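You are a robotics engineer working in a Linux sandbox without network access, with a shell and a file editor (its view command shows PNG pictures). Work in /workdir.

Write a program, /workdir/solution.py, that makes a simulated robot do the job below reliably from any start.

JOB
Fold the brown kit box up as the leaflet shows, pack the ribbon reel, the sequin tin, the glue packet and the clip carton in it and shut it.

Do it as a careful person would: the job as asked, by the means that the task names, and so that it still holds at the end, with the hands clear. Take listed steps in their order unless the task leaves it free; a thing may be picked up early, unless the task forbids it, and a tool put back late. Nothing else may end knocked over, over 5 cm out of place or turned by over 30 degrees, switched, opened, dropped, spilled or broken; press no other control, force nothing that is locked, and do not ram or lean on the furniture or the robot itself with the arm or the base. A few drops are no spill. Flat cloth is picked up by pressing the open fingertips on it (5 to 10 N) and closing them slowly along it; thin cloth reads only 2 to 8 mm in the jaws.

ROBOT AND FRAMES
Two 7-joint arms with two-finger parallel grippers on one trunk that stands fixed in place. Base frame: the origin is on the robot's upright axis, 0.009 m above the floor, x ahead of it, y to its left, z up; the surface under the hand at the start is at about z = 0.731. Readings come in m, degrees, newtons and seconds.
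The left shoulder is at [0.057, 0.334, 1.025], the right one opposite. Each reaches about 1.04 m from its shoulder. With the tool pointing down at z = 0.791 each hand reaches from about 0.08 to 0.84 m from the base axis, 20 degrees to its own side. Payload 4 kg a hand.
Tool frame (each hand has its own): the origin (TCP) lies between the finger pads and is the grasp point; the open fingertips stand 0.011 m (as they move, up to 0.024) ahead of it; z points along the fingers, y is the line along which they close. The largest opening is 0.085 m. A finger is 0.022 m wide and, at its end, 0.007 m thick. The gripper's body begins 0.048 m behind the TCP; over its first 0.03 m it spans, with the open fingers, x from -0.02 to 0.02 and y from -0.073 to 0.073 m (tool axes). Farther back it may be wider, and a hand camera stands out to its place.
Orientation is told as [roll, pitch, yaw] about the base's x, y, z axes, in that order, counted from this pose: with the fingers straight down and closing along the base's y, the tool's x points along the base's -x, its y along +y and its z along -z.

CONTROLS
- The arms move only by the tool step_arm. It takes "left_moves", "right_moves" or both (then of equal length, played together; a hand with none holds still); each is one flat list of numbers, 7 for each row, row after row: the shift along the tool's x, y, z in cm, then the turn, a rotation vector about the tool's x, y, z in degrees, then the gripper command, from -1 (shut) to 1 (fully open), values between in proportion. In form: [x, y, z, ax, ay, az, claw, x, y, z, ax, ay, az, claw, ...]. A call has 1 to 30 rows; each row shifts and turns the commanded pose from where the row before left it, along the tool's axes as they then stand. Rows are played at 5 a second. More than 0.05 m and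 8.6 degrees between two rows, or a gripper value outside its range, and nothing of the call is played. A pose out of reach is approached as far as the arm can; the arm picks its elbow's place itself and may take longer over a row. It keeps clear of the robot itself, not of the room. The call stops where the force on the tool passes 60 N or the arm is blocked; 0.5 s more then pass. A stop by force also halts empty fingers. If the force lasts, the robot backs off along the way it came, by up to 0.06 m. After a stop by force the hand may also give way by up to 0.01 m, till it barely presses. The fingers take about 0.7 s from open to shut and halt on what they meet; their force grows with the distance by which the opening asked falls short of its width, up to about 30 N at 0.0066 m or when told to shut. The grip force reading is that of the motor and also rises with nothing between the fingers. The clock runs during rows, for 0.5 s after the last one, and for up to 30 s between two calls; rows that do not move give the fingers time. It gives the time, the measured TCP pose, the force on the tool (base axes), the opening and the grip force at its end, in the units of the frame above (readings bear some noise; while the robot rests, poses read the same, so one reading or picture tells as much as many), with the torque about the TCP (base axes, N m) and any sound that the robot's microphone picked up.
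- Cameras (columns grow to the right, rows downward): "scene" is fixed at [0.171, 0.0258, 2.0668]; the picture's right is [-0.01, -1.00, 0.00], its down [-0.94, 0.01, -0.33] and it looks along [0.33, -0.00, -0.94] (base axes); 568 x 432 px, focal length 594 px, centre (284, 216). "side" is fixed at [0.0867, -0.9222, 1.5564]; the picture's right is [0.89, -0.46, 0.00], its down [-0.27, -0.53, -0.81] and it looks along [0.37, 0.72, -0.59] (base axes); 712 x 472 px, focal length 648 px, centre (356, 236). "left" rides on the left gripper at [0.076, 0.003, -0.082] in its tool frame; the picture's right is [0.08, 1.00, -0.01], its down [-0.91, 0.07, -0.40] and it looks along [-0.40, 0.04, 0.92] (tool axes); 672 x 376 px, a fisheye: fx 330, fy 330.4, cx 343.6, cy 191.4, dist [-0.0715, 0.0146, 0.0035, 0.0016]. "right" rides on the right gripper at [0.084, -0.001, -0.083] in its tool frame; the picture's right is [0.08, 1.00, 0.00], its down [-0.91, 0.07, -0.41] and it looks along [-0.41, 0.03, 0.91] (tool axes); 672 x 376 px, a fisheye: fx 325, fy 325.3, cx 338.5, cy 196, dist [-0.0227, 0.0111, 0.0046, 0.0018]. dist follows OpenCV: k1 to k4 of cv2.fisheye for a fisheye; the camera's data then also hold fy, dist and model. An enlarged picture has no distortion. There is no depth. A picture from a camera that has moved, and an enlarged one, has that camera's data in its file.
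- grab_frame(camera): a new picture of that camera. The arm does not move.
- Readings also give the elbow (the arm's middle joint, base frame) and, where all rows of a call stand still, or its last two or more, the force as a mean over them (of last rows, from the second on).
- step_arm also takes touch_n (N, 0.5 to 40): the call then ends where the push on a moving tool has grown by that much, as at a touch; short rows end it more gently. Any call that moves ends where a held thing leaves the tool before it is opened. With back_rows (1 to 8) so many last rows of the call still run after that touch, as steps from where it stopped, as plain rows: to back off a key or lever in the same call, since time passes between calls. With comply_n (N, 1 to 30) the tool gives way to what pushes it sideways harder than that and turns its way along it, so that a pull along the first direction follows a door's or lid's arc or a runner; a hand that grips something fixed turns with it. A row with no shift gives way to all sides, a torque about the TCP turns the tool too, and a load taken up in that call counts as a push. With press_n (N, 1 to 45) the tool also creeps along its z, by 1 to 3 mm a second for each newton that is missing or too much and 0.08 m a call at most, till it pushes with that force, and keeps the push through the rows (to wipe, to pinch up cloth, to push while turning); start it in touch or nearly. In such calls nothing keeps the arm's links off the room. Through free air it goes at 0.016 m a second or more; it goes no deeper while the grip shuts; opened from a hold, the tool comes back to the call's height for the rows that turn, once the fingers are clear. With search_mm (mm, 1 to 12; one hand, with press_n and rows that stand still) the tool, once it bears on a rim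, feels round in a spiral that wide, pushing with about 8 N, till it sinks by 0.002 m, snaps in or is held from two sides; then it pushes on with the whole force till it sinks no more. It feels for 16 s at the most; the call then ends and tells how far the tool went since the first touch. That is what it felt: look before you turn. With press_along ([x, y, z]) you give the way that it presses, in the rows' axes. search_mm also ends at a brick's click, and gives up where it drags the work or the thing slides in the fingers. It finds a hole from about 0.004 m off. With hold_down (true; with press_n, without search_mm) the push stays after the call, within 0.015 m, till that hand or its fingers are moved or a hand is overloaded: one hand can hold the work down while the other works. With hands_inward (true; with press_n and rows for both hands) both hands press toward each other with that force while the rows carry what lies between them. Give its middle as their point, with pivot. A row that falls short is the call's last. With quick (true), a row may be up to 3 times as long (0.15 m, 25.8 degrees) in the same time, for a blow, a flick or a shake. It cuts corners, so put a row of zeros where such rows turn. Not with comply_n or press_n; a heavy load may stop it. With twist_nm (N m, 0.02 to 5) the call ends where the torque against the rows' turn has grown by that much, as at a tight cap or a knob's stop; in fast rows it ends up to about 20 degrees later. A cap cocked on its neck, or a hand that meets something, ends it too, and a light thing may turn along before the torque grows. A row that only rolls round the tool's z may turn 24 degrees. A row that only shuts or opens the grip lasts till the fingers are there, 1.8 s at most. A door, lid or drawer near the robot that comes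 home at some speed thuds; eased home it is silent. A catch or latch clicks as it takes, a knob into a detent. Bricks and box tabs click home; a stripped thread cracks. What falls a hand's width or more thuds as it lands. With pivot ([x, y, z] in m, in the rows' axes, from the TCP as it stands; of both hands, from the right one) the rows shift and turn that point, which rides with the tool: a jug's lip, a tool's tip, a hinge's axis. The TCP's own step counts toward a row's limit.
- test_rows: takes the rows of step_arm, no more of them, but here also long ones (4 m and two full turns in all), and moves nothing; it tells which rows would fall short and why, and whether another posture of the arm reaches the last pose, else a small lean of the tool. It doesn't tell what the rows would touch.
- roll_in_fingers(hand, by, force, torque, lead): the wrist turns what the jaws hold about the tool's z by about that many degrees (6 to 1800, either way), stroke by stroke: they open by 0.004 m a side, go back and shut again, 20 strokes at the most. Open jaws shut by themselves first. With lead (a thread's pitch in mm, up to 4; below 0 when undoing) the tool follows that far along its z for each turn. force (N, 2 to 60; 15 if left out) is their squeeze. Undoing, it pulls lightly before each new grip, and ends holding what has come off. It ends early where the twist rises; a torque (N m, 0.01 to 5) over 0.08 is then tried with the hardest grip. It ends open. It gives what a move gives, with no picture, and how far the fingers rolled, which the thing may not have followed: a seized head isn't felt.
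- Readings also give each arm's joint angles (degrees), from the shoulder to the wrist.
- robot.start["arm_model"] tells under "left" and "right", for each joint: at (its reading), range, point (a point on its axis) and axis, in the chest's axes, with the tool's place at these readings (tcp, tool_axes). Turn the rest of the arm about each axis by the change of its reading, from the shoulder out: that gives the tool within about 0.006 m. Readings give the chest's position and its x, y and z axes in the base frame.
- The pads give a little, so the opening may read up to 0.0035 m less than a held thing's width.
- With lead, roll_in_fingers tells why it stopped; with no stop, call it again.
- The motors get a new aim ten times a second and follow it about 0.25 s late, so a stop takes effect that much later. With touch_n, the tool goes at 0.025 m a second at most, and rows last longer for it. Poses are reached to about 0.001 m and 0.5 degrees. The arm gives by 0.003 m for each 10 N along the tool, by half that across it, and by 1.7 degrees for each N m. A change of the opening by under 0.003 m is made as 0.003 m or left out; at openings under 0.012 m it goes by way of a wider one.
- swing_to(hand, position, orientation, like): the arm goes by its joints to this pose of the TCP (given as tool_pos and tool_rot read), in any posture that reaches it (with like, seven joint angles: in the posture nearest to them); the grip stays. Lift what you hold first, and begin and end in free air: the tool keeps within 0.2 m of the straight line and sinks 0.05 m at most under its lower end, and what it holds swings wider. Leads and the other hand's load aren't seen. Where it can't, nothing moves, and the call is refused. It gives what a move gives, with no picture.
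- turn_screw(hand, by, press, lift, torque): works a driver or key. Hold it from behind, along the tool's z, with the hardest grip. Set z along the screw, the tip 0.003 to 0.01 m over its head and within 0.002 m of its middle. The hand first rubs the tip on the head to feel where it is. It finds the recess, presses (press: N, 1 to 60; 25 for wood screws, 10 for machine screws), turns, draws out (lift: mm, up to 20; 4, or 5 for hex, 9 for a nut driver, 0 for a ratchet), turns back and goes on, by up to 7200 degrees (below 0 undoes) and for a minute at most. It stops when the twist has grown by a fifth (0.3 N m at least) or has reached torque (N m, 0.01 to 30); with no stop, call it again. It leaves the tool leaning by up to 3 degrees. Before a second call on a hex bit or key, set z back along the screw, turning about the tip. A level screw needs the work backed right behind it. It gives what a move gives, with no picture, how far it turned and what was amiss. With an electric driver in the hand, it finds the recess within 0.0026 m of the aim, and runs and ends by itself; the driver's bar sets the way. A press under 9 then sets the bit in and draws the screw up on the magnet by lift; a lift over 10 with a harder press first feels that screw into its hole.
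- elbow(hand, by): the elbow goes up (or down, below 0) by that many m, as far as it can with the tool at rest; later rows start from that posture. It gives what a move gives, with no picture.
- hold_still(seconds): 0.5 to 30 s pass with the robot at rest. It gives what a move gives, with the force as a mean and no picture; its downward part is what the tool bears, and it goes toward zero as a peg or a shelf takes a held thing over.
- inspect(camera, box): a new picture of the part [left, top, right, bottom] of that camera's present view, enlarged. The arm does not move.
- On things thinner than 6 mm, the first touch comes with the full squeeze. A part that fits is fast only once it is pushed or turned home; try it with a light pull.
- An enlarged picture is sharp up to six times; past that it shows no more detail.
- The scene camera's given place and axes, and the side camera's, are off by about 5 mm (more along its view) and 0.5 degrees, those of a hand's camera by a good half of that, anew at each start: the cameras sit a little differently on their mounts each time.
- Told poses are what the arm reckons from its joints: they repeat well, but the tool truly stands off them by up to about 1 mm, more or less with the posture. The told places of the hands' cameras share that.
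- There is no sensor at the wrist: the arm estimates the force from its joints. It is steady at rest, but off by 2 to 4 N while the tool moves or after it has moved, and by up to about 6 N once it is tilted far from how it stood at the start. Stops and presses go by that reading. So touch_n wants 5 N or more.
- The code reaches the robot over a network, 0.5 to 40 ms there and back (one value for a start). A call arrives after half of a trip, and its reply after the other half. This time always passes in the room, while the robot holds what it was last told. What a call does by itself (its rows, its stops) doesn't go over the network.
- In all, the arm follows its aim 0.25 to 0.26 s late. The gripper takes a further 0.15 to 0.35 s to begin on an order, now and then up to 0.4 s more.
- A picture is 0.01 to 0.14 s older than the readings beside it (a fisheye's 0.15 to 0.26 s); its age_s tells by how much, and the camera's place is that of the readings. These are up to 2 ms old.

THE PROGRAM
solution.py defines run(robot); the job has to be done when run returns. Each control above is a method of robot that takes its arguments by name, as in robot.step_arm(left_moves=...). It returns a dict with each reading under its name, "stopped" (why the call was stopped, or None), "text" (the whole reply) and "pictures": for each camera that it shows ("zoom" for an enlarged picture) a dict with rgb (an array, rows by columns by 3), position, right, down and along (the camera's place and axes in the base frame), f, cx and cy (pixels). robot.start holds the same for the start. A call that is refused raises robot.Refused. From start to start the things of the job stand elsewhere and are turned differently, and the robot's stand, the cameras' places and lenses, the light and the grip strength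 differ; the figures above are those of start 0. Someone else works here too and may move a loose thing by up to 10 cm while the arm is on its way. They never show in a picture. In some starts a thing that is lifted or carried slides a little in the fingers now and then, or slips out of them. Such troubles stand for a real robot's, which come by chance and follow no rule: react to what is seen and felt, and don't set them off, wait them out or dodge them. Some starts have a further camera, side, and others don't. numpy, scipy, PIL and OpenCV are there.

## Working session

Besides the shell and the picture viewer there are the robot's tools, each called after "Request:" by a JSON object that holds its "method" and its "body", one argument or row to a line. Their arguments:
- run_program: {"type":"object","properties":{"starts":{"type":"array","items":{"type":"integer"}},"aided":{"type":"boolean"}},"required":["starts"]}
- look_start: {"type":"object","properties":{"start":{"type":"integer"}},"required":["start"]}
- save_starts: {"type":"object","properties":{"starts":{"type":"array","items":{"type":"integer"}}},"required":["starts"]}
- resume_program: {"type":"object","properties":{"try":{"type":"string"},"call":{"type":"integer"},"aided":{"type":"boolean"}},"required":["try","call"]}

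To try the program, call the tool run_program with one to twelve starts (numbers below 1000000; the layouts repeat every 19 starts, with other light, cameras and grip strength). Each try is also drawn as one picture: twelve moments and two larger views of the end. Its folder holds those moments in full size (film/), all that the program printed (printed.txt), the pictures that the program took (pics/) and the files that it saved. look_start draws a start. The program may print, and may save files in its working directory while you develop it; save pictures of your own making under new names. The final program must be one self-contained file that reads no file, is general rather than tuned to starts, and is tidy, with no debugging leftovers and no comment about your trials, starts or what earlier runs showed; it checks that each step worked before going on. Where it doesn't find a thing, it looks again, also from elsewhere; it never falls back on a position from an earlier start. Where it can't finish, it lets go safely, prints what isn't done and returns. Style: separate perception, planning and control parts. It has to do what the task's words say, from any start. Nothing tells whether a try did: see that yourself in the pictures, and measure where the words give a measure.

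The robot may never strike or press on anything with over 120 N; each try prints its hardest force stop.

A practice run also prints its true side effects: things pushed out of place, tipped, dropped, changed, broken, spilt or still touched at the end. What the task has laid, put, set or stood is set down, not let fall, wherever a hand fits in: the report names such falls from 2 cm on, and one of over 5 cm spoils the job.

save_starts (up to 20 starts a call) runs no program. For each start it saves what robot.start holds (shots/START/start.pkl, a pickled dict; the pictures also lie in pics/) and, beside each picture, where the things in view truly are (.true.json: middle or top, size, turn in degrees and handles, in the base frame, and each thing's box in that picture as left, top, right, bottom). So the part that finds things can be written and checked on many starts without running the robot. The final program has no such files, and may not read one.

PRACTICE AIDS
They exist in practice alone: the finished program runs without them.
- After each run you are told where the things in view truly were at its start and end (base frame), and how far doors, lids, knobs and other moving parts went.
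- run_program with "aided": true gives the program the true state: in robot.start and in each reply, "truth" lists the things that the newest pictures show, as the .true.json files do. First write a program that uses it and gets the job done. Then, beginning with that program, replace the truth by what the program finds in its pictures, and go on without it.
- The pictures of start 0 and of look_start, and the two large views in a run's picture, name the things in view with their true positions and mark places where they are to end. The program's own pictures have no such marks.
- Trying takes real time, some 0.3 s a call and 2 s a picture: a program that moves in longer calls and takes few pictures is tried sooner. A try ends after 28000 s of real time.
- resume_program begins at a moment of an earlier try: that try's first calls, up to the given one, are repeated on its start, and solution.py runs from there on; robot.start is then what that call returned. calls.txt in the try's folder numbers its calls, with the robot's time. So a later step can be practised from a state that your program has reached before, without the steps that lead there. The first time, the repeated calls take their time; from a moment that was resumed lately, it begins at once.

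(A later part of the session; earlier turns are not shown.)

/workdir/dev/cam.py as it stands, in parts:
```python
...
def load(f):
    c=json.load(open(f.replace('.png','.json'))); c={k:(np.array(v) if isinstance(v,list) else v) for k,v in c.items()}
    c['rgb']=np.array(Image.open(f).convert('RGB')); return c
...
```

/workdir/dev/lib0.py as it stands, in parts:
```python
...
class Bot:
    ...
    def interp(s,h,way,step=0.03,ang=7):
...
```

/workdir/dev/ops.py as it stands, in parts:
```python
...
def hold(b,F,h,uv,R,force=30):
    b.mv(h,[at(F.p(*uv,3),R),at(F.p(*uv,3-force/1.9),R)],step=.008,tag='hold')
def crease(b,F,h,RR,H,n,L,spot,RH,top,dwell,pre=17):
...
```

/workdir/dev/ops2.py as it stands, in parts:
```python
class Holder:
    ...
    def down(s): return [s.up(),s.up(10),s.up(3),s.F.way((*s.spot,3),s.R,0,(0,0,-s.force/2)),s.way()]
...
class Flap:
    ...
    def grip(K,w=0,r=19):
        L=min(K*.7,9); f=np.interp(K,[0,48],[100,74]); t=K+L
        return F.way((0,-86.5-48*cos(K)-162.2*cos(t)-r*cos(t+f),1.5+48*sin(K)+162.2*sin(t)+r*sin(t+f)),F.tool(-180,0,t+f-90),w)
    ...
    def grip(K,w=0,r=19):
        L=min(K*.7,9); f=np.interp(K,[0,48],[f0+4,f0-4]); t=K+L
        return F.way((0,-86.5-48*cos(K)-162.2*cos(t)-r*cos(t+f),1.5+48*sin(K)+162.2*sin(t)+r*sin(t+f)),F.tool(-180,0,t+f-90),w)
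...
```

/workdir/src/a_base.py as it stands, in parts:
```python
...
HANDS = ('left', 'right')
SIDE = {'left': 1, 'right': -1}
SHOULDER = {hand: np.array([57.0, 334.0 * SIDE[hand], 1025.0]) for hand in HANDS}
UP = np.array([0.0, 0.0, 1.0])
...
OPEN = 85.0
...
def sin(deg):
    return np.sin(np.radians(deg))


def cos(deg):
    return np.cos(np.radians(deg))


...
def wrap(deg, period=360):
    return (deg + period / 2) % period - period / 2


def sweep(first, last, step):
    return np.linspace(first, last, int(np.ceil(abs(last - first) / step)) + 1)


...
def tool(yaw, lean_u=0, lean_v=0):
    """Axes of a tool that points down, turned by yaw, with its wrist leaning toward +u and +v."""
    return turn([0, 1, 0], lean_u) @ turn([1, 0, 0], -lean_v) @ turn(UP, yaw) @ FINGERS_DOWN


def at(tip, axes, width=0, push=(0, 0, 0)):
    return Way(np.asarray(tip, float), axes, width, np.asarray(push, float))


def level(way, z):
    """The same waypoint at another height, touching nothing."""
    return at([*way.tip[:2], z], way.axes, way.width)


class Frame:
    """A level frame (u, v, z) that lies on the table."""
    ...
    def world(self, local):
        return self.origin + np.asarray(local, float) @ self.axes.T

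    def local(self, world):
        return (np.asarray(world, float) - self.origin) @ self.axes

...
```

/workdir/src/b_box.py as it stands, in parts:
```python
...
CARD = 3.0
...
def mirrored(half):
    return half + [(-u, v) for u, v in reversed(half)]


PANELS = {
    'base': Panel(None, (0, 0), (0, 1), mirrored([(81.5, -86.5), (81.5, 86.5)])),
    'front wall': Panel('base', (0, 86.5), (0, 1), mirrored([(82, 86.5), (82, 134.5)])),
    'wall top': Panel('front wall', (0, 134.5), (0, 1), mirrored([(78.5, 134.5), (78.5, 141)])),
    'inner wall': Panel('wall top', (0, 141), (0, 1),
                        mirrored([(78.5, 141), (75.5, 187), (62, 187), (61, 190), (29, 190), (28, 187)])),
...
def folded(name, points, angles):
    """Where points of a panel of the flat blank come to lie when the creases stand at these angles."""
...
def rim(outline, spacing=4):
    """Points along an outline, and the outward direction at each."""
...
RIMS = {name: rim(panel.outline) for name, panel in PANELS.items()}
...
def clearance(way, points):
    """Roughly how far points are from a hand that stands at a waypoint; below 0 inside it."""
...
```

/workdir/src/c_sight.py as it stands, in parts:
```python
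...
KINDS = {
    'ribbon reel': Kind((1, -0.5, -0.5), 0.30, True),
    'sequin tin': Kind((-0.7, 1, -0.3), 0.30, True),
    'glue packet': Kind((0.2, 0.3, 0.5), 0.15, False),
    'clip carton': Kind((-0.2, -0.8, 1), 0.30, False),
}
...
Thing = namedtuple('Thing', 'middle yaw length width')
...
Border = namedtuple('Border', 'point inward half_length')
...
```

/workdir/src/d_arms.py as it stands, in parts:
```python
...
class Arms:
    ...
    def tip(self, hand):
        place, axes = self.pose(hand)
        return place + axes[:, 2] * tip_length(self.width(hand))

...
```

View /workdir/shots/0/pics/000_side.png

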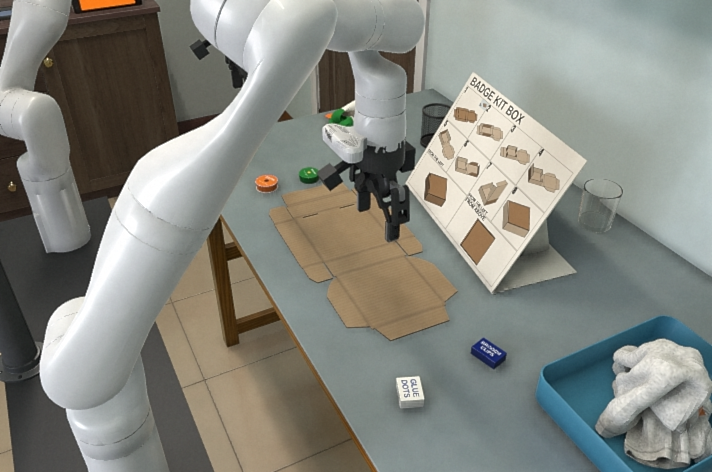

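```bash
cd /workdir && rm src/d_arms.py && cat > src/d_plan.py <<'E'
# ======================================================================== planning

# ------------------------------------------------------------------------ where to work

# The room that a stage needs, in the box's frame: where each wrist goes, the points that must lie on the table,
# those that must stay short of the leaflet, and the patches (middle, half sizes) where no loose thing may be.
Room = namedtuple('Room', 'wrists near far patches')
LID_PATCHES = [(0, -110, 82, 25), (0, -220, 117, 70), (0, -315, 68, 20)]
TRAY_ROOM = Room({'left': [(-149, 20), (149, 20), (-125, 142), (125, 142), (45, 326)],
                  'right': [(0, -197), (-125, -120), (125, -120), (-91, 85)]},
                 [(-152, 20), (-85, -135), (-80, 190)], [(180, 20), (155, 130), (155, -130), (130, -272)],
                 [(0, 0, 137, 142), (0, 20, 156, 15), (0, 165, 78, 25), (22, 205, 36, 23)] + LID_PATCHES)
LID_ROOM = Room({'left': [(0, -75), (0, 124), (0, 233), (30, 20)],
                 'right': [(-137, -245), (137, -245), (0, -400), (0, -573), (152, -160), (112, -85), (30, -40)]},
                [(-140, -245), (-90, 90), (-15, -365)], [(170, -245), (175, -160), (175, -375), (100, 90)],
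                [(0, 0, 85, 90), (0, -245, 148, 15), (0, -352, 15, 20)] + LID_PATCHES)


def plane(points):
    return np.asarray(points, float)[..., :2] @ [1, 1j]


def work_place(room, frame, borders, things):
    """The place on the table, near the box's present one, that gives it this room best."""
    x, y, yaw = (np.append(grid, now)[:, None] for grid, now in zip(
        np.meshgrid(sweep(360, 640, 8), sweep(-140, 280, 8), sweep(-24, 21, 3)), [*frame.origin[:2], frame.yaw]))

    def lack(margin):
        return np.sum(np.minimum(margin, 0) ** 2, axis=1)

    def crowding(origin, spin):
        cost = 0
        for border, points in zip(borders, (room.near, room.far)):
            if border:
                places = (origin + spin * plane(points) - plane(border.point)) / plane(border.inward)
                margin = np.maximum(places.real, np.abs(places.imag) - border.half_length - 50)
                cost += lack(margin) + 0.05 * lack(margin - 20)
        for thing in things:
            place, patches = (plane(thing.middle) - origin) / spin, np.array(room.patches)
            gaps = np.abs(np.stack([place.real, place.imag], axis=-1) - patches[:, :2]) - patches[:, 2:]
            gap = np.linalg.norm(np.maximum(gaps, 0), axis=-1) + np.minimum(gaps.max(axis=-1), 0)
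            margin = gap.min(axis=1, keepdims=True) - 34
            cost += lack(margin) + 0.05 * lack(margin - 20)
        return cost

    origin, spin = x + 1j * y, np.exp(1j * np.radians(yaw))
    cost = crowding(origin, spin) + 0.05 * crowding((origin + origin[-1]) / 2, np.sqrt(spin * spin[-1]))
    for hand in HANDS:
        reach = np.abs(origin + spin * plane(room.wrists[hand]) - plane(SHOULDER[hand]))
        margin = np.minimum(reach - 285, 718 - reach)
        cost += 2 * lack(margin) + 0.05 * lack(margin - 30)
    shift = np.abs(origin - origin[-1] + (spin - spin[-1]) * plane([(0, 150), (0, -300)])).mean(axis=1)
    best = np.argmin(cost + 0.3 * shift + 15 * (shift > 0) + 10 * lack(24 - np.abs(yaw)))
    return Frame(x[best, 0], y[best, 0], frame.origin[2], yaw[best, 0])


def dragging(frame, edge):
    """Where the two hands press on the box to slide it: far apart, within reach and over the table."""
    def worth(spot):
        place = frame.world([*spot, 0])
        support = (place - edge.point) @ edge.inward if edge else np.inf
        reach = abs(plane(frame.world([spot[0], spot[1] - 55, 0]) - SHOULDER['right']))
        return 10 * min(support - 35, reach - 290, 0) - spot[1] - spot[0]

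    spot = max(((u, v) for u in (0, 25, 50) for v in sweep(-210, -100, 10)), key=worth)
    return {'left': at((0, 30, CARD), tool(270, 0, 10), 0, (0, 0, -8)),
            'right': at((*spot, CARD), tool(-270, 0, -10), 0, (0, 0, -8))}


def frames_between(first, last):
    start, end = ([*frame.origin, frame.yaw] for frame in (first, last))
    count = int(max(np.linalg.norm(last.origin - first.origin) / 8, abs(last.yaw - first.yaw) / 2)) + 2
    return [Frame(*values) for values in np.linspace(start, end, count)]


# ------------------------------------------------------------------------ folding
# All paths are lists of waypoints in the box's frame.

ABOVE = 80.0
FINGERTIPS = np.array([(i * x, j * y, z) for x, y, z in ((10, 5, 0), (11, 7, -2), (7.5, 13, -7))
                       for i in (-1, 1) for j in (-1, 1)])

# One hand holds the box down while the other works and, from its lookout, checks the work.
Stance = namedtuple('Stance', 'holder hold lookout')
SIDE_STANCE = Stance('right', at((0, -30, CARD), tool(-180, 0, -30), 0, (0, 0, -28)), at((0, 110, 130), tool(270)))
EAR_STANCE = Stance('left', at((0, 10, CARD), tool(270, 0, 10), 0, (0, 0, -20)), at((0, -170, 130), tool(-270)))
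FRONT_STANCE = Stance('right', at((0, -30, CARD), tool(0, 0, -30), 0, (0, 0, -28)), at((-40, 160, 130), tool(180)))
WING_STANCE = Stance('left', at((0, -200, CARD), tool(270, 0, 22), 0, (0, 0, -24)), at((0, -260, 130), tool(-270)))
BACK_STANCE = Stance('left', at((0, 10, CARD), tool(270, 0, 20), 0, (0, 0, -20)), at((-40, -280, 220), tool(-180)))
LID_STANCE = Stance('left', at((0, 92, 48), tool(270, 0, 25), 0, (0, 0, -15)), at((-40, -280, 220), tool(-180)))


def landing(hold):
    """Down onto a hold, with its force coming on by degrees."""
    return [level(hold, hold.tip[2] + 9), level(hold, hold.tip[2]), hold._replace(push=hold.push / 2), hold]


def touching(point, normal, axes, force):
    """The shut fingertips against a face, at this point of it."""
    corners = FINGERTIPS @ axes.T
    depth = corners @ normal
    contact = np.average(corners, axis=0, weights=np.exp(depth.min() - depth))
    return at(point - contact - normal * (depth.min() - contact @ normal), axes, 0, -force * normal)


class Flap:
    """A panel that lies flat and is folded up with the back of the shut fingers."""

    def __init__(self, name, hinge, length, yaw):
        self.name, self.hinge, self.length, self.axes = name, np.array(hinge), length, tool(yaw)
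        self.inward = -np.array(PANELS[name].outward)

    def point(self, ahead, z, push_ahead=0, push_up=0):
        return at((*(self.hinge + ahead * self.inward), z), self.axes, 0, (*(push_ahead * self.inward), push_up))

    def approach(self):
        return [self.point(-self.length - 12, z) for z in (ABOVE, 10, 4)]

    def lift(self, top=80, first=17, force=17, bite=3):
        """Along the table into the panel's edge, then up along its arc: friction takes the edge along."""
        edge, radius = -self.length - 5, self.length - bite

        def on_edge(angle, inward):
            across = np.interp(angle, [0, 15], [60, 200]) / self.length
            return self.point(-radius * cos(angle) - 1.5 * sin(angle) - 5, 1.5 + radius * sin(angle) - 1.5 * cos(angle),
                              inward * cos(angle) + across * sin(angle), across * cos(angle) - inward * sin(angle))

        engage = [self.point(edge - 6, 0, 0, -4), self.point(edge, 0, 4, -6),
                  self.point(edge + bite / 2, -1, 0.7 * first, -7), self.point(edge + bite, -1, first + 2, -7)]
        rise = [on_edge(angle, np.interp(angle, [0, 15], [first, force])) for angle in sweep(0, top, 8)]
        leave = [on_edge(top, 4), self.point(-self.length * cos(top) - 12, self.length + 6),
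                 self.point(-self.length - 20, self.length + 6)]
        return engage, rise, leave

    def behind(self, angle):
        """The fingers against the outer face of the panel at this angle."""
        if angle <= 90:
            return self.point(-self.length * cos(angle) - 1.5 * sin(angle) - 13, max(self.length * sin(angle) - 14, 4))
        radius, flank = self.length - 10, np.interp(angle, [130, 150], [1, 0])
        return self.point(-radius * cos(angle) - 1.5 * sin(angle) - 5 - 8 * flank,
                          radius * sin(angle) - 1.5 * cos(angle) + 1.5 - 6 * flank,
                          150 / radius * sin(angle), 150 / radius * cos(angle))

    def overfold(self, top):
        there = [self.point(-self.length - 20, 12)] + [self.behind(a) for a in (*sweep(35, 90, 11), *sweep(100, top, 11))]
        return there, [self.behind(angle) for angle in (*sweep(top, 95, 16), 75, 50)]


SIDES = [Flap('near side', (-81.5, 20), 47.3, 270), Flap('far side', (81.5, 20), 47.3, 270)]
WINGS = [Flap('near wing', (-76.5, -245), 39.8, -270), Flap('far wing', (76.5, -245), 39.8, -270)]
LID_FLAP = Flap('flap', (0, -296.7), 38.3, -180)
INNER_WALL = Flap('inner wall', (0, 137), 50, 180)


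def ear_paths(name, axes, top):
    """Round the crease of an ear that stands in line with its side, and back."""
    hinge = np.array([*PANELS[name].hinge, 8])
    straight, inward = np.array([*PANELS[name].outward, 0]), np.array([-np.sign(hinge[0]), 0, 0])

    def behind(angle, gap=0):
        ahead = inward * cos(angle) - straight * sin(angle)
        depth = CARD / 2 + gap + (FINGERTIPS @ axes.T @ ahead).max()
        return at(hinge + 36 * (straight * cos(angle) + inward * sin(angle)) - depth * ahead, axes)

    return [behind(0, 28)] + [behind(angle) for angle in sweep(0, top, 12)], [behind(angle) for angle in sweep(top, 60, 18)]


def front_wall_paths():
    """Under the lifted inner wall, on till the front wall stands, then over the top to roll the inner wall down."""
    def under(wall, inner):
        slope, lean, depth = wall + inner, np.interp(wall, [25, 75], [20, 0]), np.interp(wall, [20, 80], [21, 11])
        edge = np.array([86.5 + 54 * cos(wall) + 49 * cos(slope) + 1.5 * sin(slope),
                         1.5 + 54 * sin(wall) + 49 * sin(slope) - 1.5 * cos(slope)])
        upward, back = np.array([sin(lean), cos(lean)]), np.array([cos(lean), -sin(lean)])
        flank = np.interp(slope + lean, [125, 150], [1, 0])
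        below = depth * upward if slope + lean < 90 else depth * np.array([cos(slope), sin(slope)]) + 6 * flank * upward
        v, z = edge - below + (5 + 8 * flank) * back
        return at((45, v, max(z, 4)), tool(180, 0, lean), 0, (0, -2.5, 0))

    def over(inner):
        radius, lead = np.interp(inner, [85, 95], [38, 28]), np.interp(inner, [85, 95], [5, -5])
        return at((45, 87.5 - radius * sin(inner) + 1.5 * cos(inner) + lead, 57 + radius * cos(inner) + 1.5 * sin(inner)),
                  tool(180, np.interp(inner, [55, 100], [0, 7])), 0, np.array([0, max(cos(inner), 0), 1]) * -130 / radius)

    approach = [at((45, 212, 30), tool(180, 0, 20)), at((45, 206, 5), tool(180, 0, 20))]
    rise = [under(0, 20)] + [under(wall, np.interp(wall, [0, 12, 50], [36, 52, 54]))
                             for wall in (0, *sweep(0, 15, 4), *sweep(20, 84, 8))]
    return approach, rise, [over(inner) for inner in (55, 62, 70, 80, 90, 100, 110, 120, 128, 135)]


def astride_wall(z, width, gap=0):
    """One finger outside the front wall, by this gap, and one inside the box."""
    return at((-45, min(88 + gap - width / 2, 83.5), z), tool(0, -8), width)


def on_wall(u, force):
    return at((u, 78 + u / 11, 52), tool(180, u / 6.5), 0, (0, 0, -force))


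# ------------------------------------------------------------------------ the lid

def holding_flap(wall, flap, width=0, out=19):
    """The fingers along the lid's flap while it lifts the back wall to this angle."""
    angles = {'back wall': wall, 'lid': min(0.7 * wall, 9), 'flap': flap + np.interp(wall, [0, 48], [8, 0])}
    return at(folded('flap', (0, -296.7 - out, CARD / 2), angles), tool(-180, 0, sum(angles.values()) - 90), width)


def behind_lid(wall, lid, radius=147, lean=42):
    """The fingertips on the lid's outer face, this far from its crease."""
    point = folded('lid', (0, -134.5 - radius, 0), {'back wall': wall, 'lid': lid})
    return touching(point, -np.array([0, sin(wall + lid), cos(wall + lid)]), tool(-180, 0, -lean), 1)


def astride_lid(lid, width=78, gap=0, tilt=13, force=1):
    """One finger on the lid and one behind the back wall, by this gap."""
    slope = 90 - lid
    lean = slope + tilt
    v = -88 - gap + 78 * cos(lean)
    front = np.array([0, v, 49.5 + 1.5 / cos(slope) + (v + 86.5) * sin(slope) / cos(slope)])
    return at(front - width / 2 * np.array([0, cos(lean), sin(lean)]), tool(-180, 0, -lean), width,
              (0, force * sin(slope), -force * cos(slope)))


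def before_flap(lid, flap, force=0, gap=0):
    """The fingers against the edge of the flap that hangs over the front wall."""
    edge = folded('flap', (0, -335, 0), {'back wall': 90, 'lid': lid, 'flap': flap})
    return at(edge + [0, 10 + gap, -10], tool(270, 0, 10), 0, (0, -force, 0))


# ------------------------------------------------------------------------ packing

THING_HEIGHT = 19.0
SPOTS = {'ribbon reel': (-30, 22), 'sequin tin': (30, 22), 'glue packet': (-29, -39), 'clip carton': (31, -39)}
RAISED = 215.0


def obstacles(frame, angles, things, leaflet):
    """Points on the box, on loose things and on the leaflet."""
    points = [folded(name, outline, angles) for name, (outline, _) in RIMS.items()]
    for thing in things:
        outline = rim(mirrored([(0.3, -0.5), (0.5, -0.3), (0.5, 0.3), (0.3, 0.5)]) * np.array([thing.length, thing.width]))[0]
        points.append(frame.local(Frame(*thing.middle, thing.yaw).world(outline)))
    if leaflet:
        along, up = (grid.reshape(-1, 1) for grid in np.meshgrid(sweep(-1, 1, 0.1), sweep(0, 260, 15)))
        points.append(frame.local(leaflet.point + along * leaflet.half_length * np.cross(UP, leaflet.inward)
                                  + up * (UP - 0.6 * leaflet.inward)))
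    return np.concatenate(points)


def packing_yaw(name, hand):
    return 180 if KINDS[name].round else 270


def grasp(name, thing, hand, frame, points):
    """The open hand around a thing, turned so that it keeps clear of these points."""
    u, v, _ = frame.local(thing.middle)
    width = min(thing.width + 16, OPEN)
    yaws = sweep(0, 345, 15) if KINDS[name].round else thing.yaw - frame.yaw + np.array([0, 180])

    def worth(yaw):
        room = min(clearance(at((u, v, z), tool(yaw), width), points).min() for z in (4, 40, 80))
        return min(room, 12) - abs(wrap(yaw - 150 * SIDE[hand])) / 40

    return at((u, v, 7 if max(abs(u), abs(v)) < 80 else 4), tool(max(yaws, key=worth)), width)


def carry_path(name, hand, grip):
    """From where a thing is gripped to over its spot, low and round the far side of the raised lid."""
    u, v, _ = grip.tip
    axes, low, high = tool(packing_yaw(name, hand)), 32, 68
    if v < -90:
        corners = [(152, -375, low), (152, -230, low), (152, -160, high), (112, -85, high)]
        path = [level(grip, low), at((u, min(v, -375), low), grip.axes, grip.width)]
    else:
        corners = []
        share = min(1, 150 / max(abs(u), abs(v), 1))
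        path = [level(grip, low)] + [at((share * u, share * v, z), grip.axes, grip.width) for z in (low, high)]
    return path + [at(corner, axes, grip.width) for corner in corners + [(*SPOTS[name], high)]]


E
cat > dev/t3.py <<'E'
import pickle,time
exec(''.join(open('src/'+f).read() for f in('a_base.py','b_box.py','c_sight.py','d_plan.py')))
from PIL import Image
L=pickle.load(open('dev/lay.pkl','rb')); ims=[]
def margins(room,F,B,T):
    o=[]
    for b,p in zip(B,(room.near,room.far)):
        q=(plane(F.world(np.c_[p,np.zeros(len(p))]))-plane(b.point))/plane(b.inward); o.append(np.maximum(q.real,abs(q.imag)-b.half_length-50).min())
    P=np.array(room.patches); g=[]
    for t in T:
        d=np.abs(F.local(t.middle)[:2]-P[:,:2])-P[:,2:]; g.append((np.linalg.norm(np.maximum(d,0),axis=1)+np.minimum(d.max(1),0)).min()-34)
    r=np.concatenate([abs(plane(F.world(np.c_[w,np.zeros(len(w))])-SHOULDER[h])) for h,w in room.wrists.items()])
    return np.round([*o,min(g),r.min(),r.max()]).astype(int)
for n,(t,B,I) in L.items():
    F=Frame(*t); B=[Border(*b) for b in B]; T=[Thing(np.array(i['centre'])*1000,i['yaw'],*(np.array(i['size'][:2])*1000)) for i in I.values()]
    t0=time.time(); A=work_place(TRAY_ROOM,F,B,T); C=work_place(LID_ROOM,A,B,T); f=lambda F: np.round([*F.origin[:2],F.yaw]).astype(int)
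    print(n,f(F),dragging(F,B[0])['right'].tip[:2],f(A),margins(TRAY_ROOM,A,B,T),f(C),margins(LID_ROOM,C,B,T),'%.1f'%(time.time()-t0))
E
python3 dev/t3.py
```

```text
20 [425 105 -24] [   0. -210.] [448  90 -24] [ 44  18  19 311 638] [472 129 -12] [ 20   7  21 311 620] 0.3
21 [464 129 -41] [  25. -210.] [472 122 -24] [ 35  24  26 317 678] [536 137  -6] [ 56  20  16 399 692] 0.3
24 [566  78 -23] [   0. -210.] [544  74 -24] [ 19  54  12 402 700] [584  90 -15] [ 19  12  50 399 688] 0.3
27 [495  38  -8] [   0. -210.] [512  26 -18] [ 14   8  15 401 690] [560  66   0] [ 42  27  19 397 698] 0.3
29 [458  40  11] [   0. -210.] [448  18  15] [ 51  18  15 315 606] [432  34  12] [ 84  12  19 309 608] 0.3
32 [373 -49  -5] [   0. -210.] [432 -53 -24] [ 77   3   9 307 674] [464  58 -15] [ 56   2   4 285 568] 0.3
33 [609  17   2] [   0. -210.] [544 -29  18] [ 17  19  21 420 690] [528  -5  12] [ 50  19  17 393 684] 0.3
37 [434  99 -50] [   0. -140.] [464  90 -24] [ 43  26  20 324 647] [512 137 -15] [ 24  15  19 317 650] 0.3
0 [594 102  -3] [   0. -210.] [552  50   3] [ 18  57  21 392 692] [552  50   3] [ 43  23  27 394 695] 0.3
1 [425 105 -24] [   0. -210.] [448  90 -24] [ 45  19  19 311 638] [456 129  -9] [ 16  13  18 326 614] 0.3
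2 [464 128 -41] [   0. -190.] [472 122 -24] [ 40  18  26 317 678] [528 145  -6] [ 51  24  14 398 690] 0.3
3 [509  63   1] [   0. -210.] [496  66   3] [ 14  16  24 334 638] [504  74  -9] [ 10  17  61 331 625] 0.3
4 [480 219  10] [   0. -210.] [496 193   0] [ 10  27   6 314 704] [552 193 -15] [  0  23   3 348 715] 0.3
5 [566  78 -23] [   0. -210.] [536  66 -24] [ 15  56  13 399 696] [568  82 -12] [ 19  10  41 385 678] 0.3
6 [571 144 -11] [   0. -210.] [528 114  -9] [ 30  19  16 372 673] [496 122   0] [ 19  15  15 368 664] 0.3
7 [478 134 -10] [   0. -210.] [478 134 -10] [ 66  15   8 318 665] [478 134 -10] [ 27  33  49 335 632] 0.3
8 [495  38  -8] [   0. -210.] [512  26 -18] [ 16   8  15 401 690] [568  66  -3] [ 43  16  14 396 694] 0.3
9 [525  90  -6] [   0. -210.] [504  66   6] [ 27  12   7 338 654] [472 106   3] [ 37  22  14 346 643] 0.3
10 [458  40  11] [   0. -210.] [448  18  15] [ 50  15  15 315 606] [424  50  12] [ 76  15  31 307 607] 0.3
11 [513 107   2] [   0. -210.] [536  90 -24] [ 24  54  14 388 689] [624  98 -24] [ 15  12   9 346 706] 0.3
12 [586  27   1] [   0. -210.] [544  18   9] [ 24  19  16 393 687] [544  18   9] [ 73  10  16 400 697] 0.3
13 [373 -49  -5] [   0. -210.] [424 -53 -24] [ 69   8   4 302 668] [464  58 -15] [ 56   0   4 285 568] 0.3
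14 [609  18   2] [   0. -210.] [544 -29  18] [ 14  22  20 420 690] [528  -5  12] [ 47  19  17 393 684] 0.3
15 [503  14 -26] [   0. -210.] [464  11 -21] [ 59  19  19 371 659] [512  42 -15] [ 31  23  57 313 603] 0.3
16 [540  69  13] [   0. -210.] [540  69  13] [  9  28  10 364 706] [496  90  15] [ 18  33  13 379 699] 0.3
17 [443  17 -13] [   0. -210.] [408 -29 -21] [ 21  20  11 305 637] [464  66   0] [ 61  13  18 311 608] 0.3
18 [434  99 -50] [   0. -140.] [464  90 -24] [ 43  23  20 324 647] [512 137 -15] [ 23  13  19 317 650] 0.3
```

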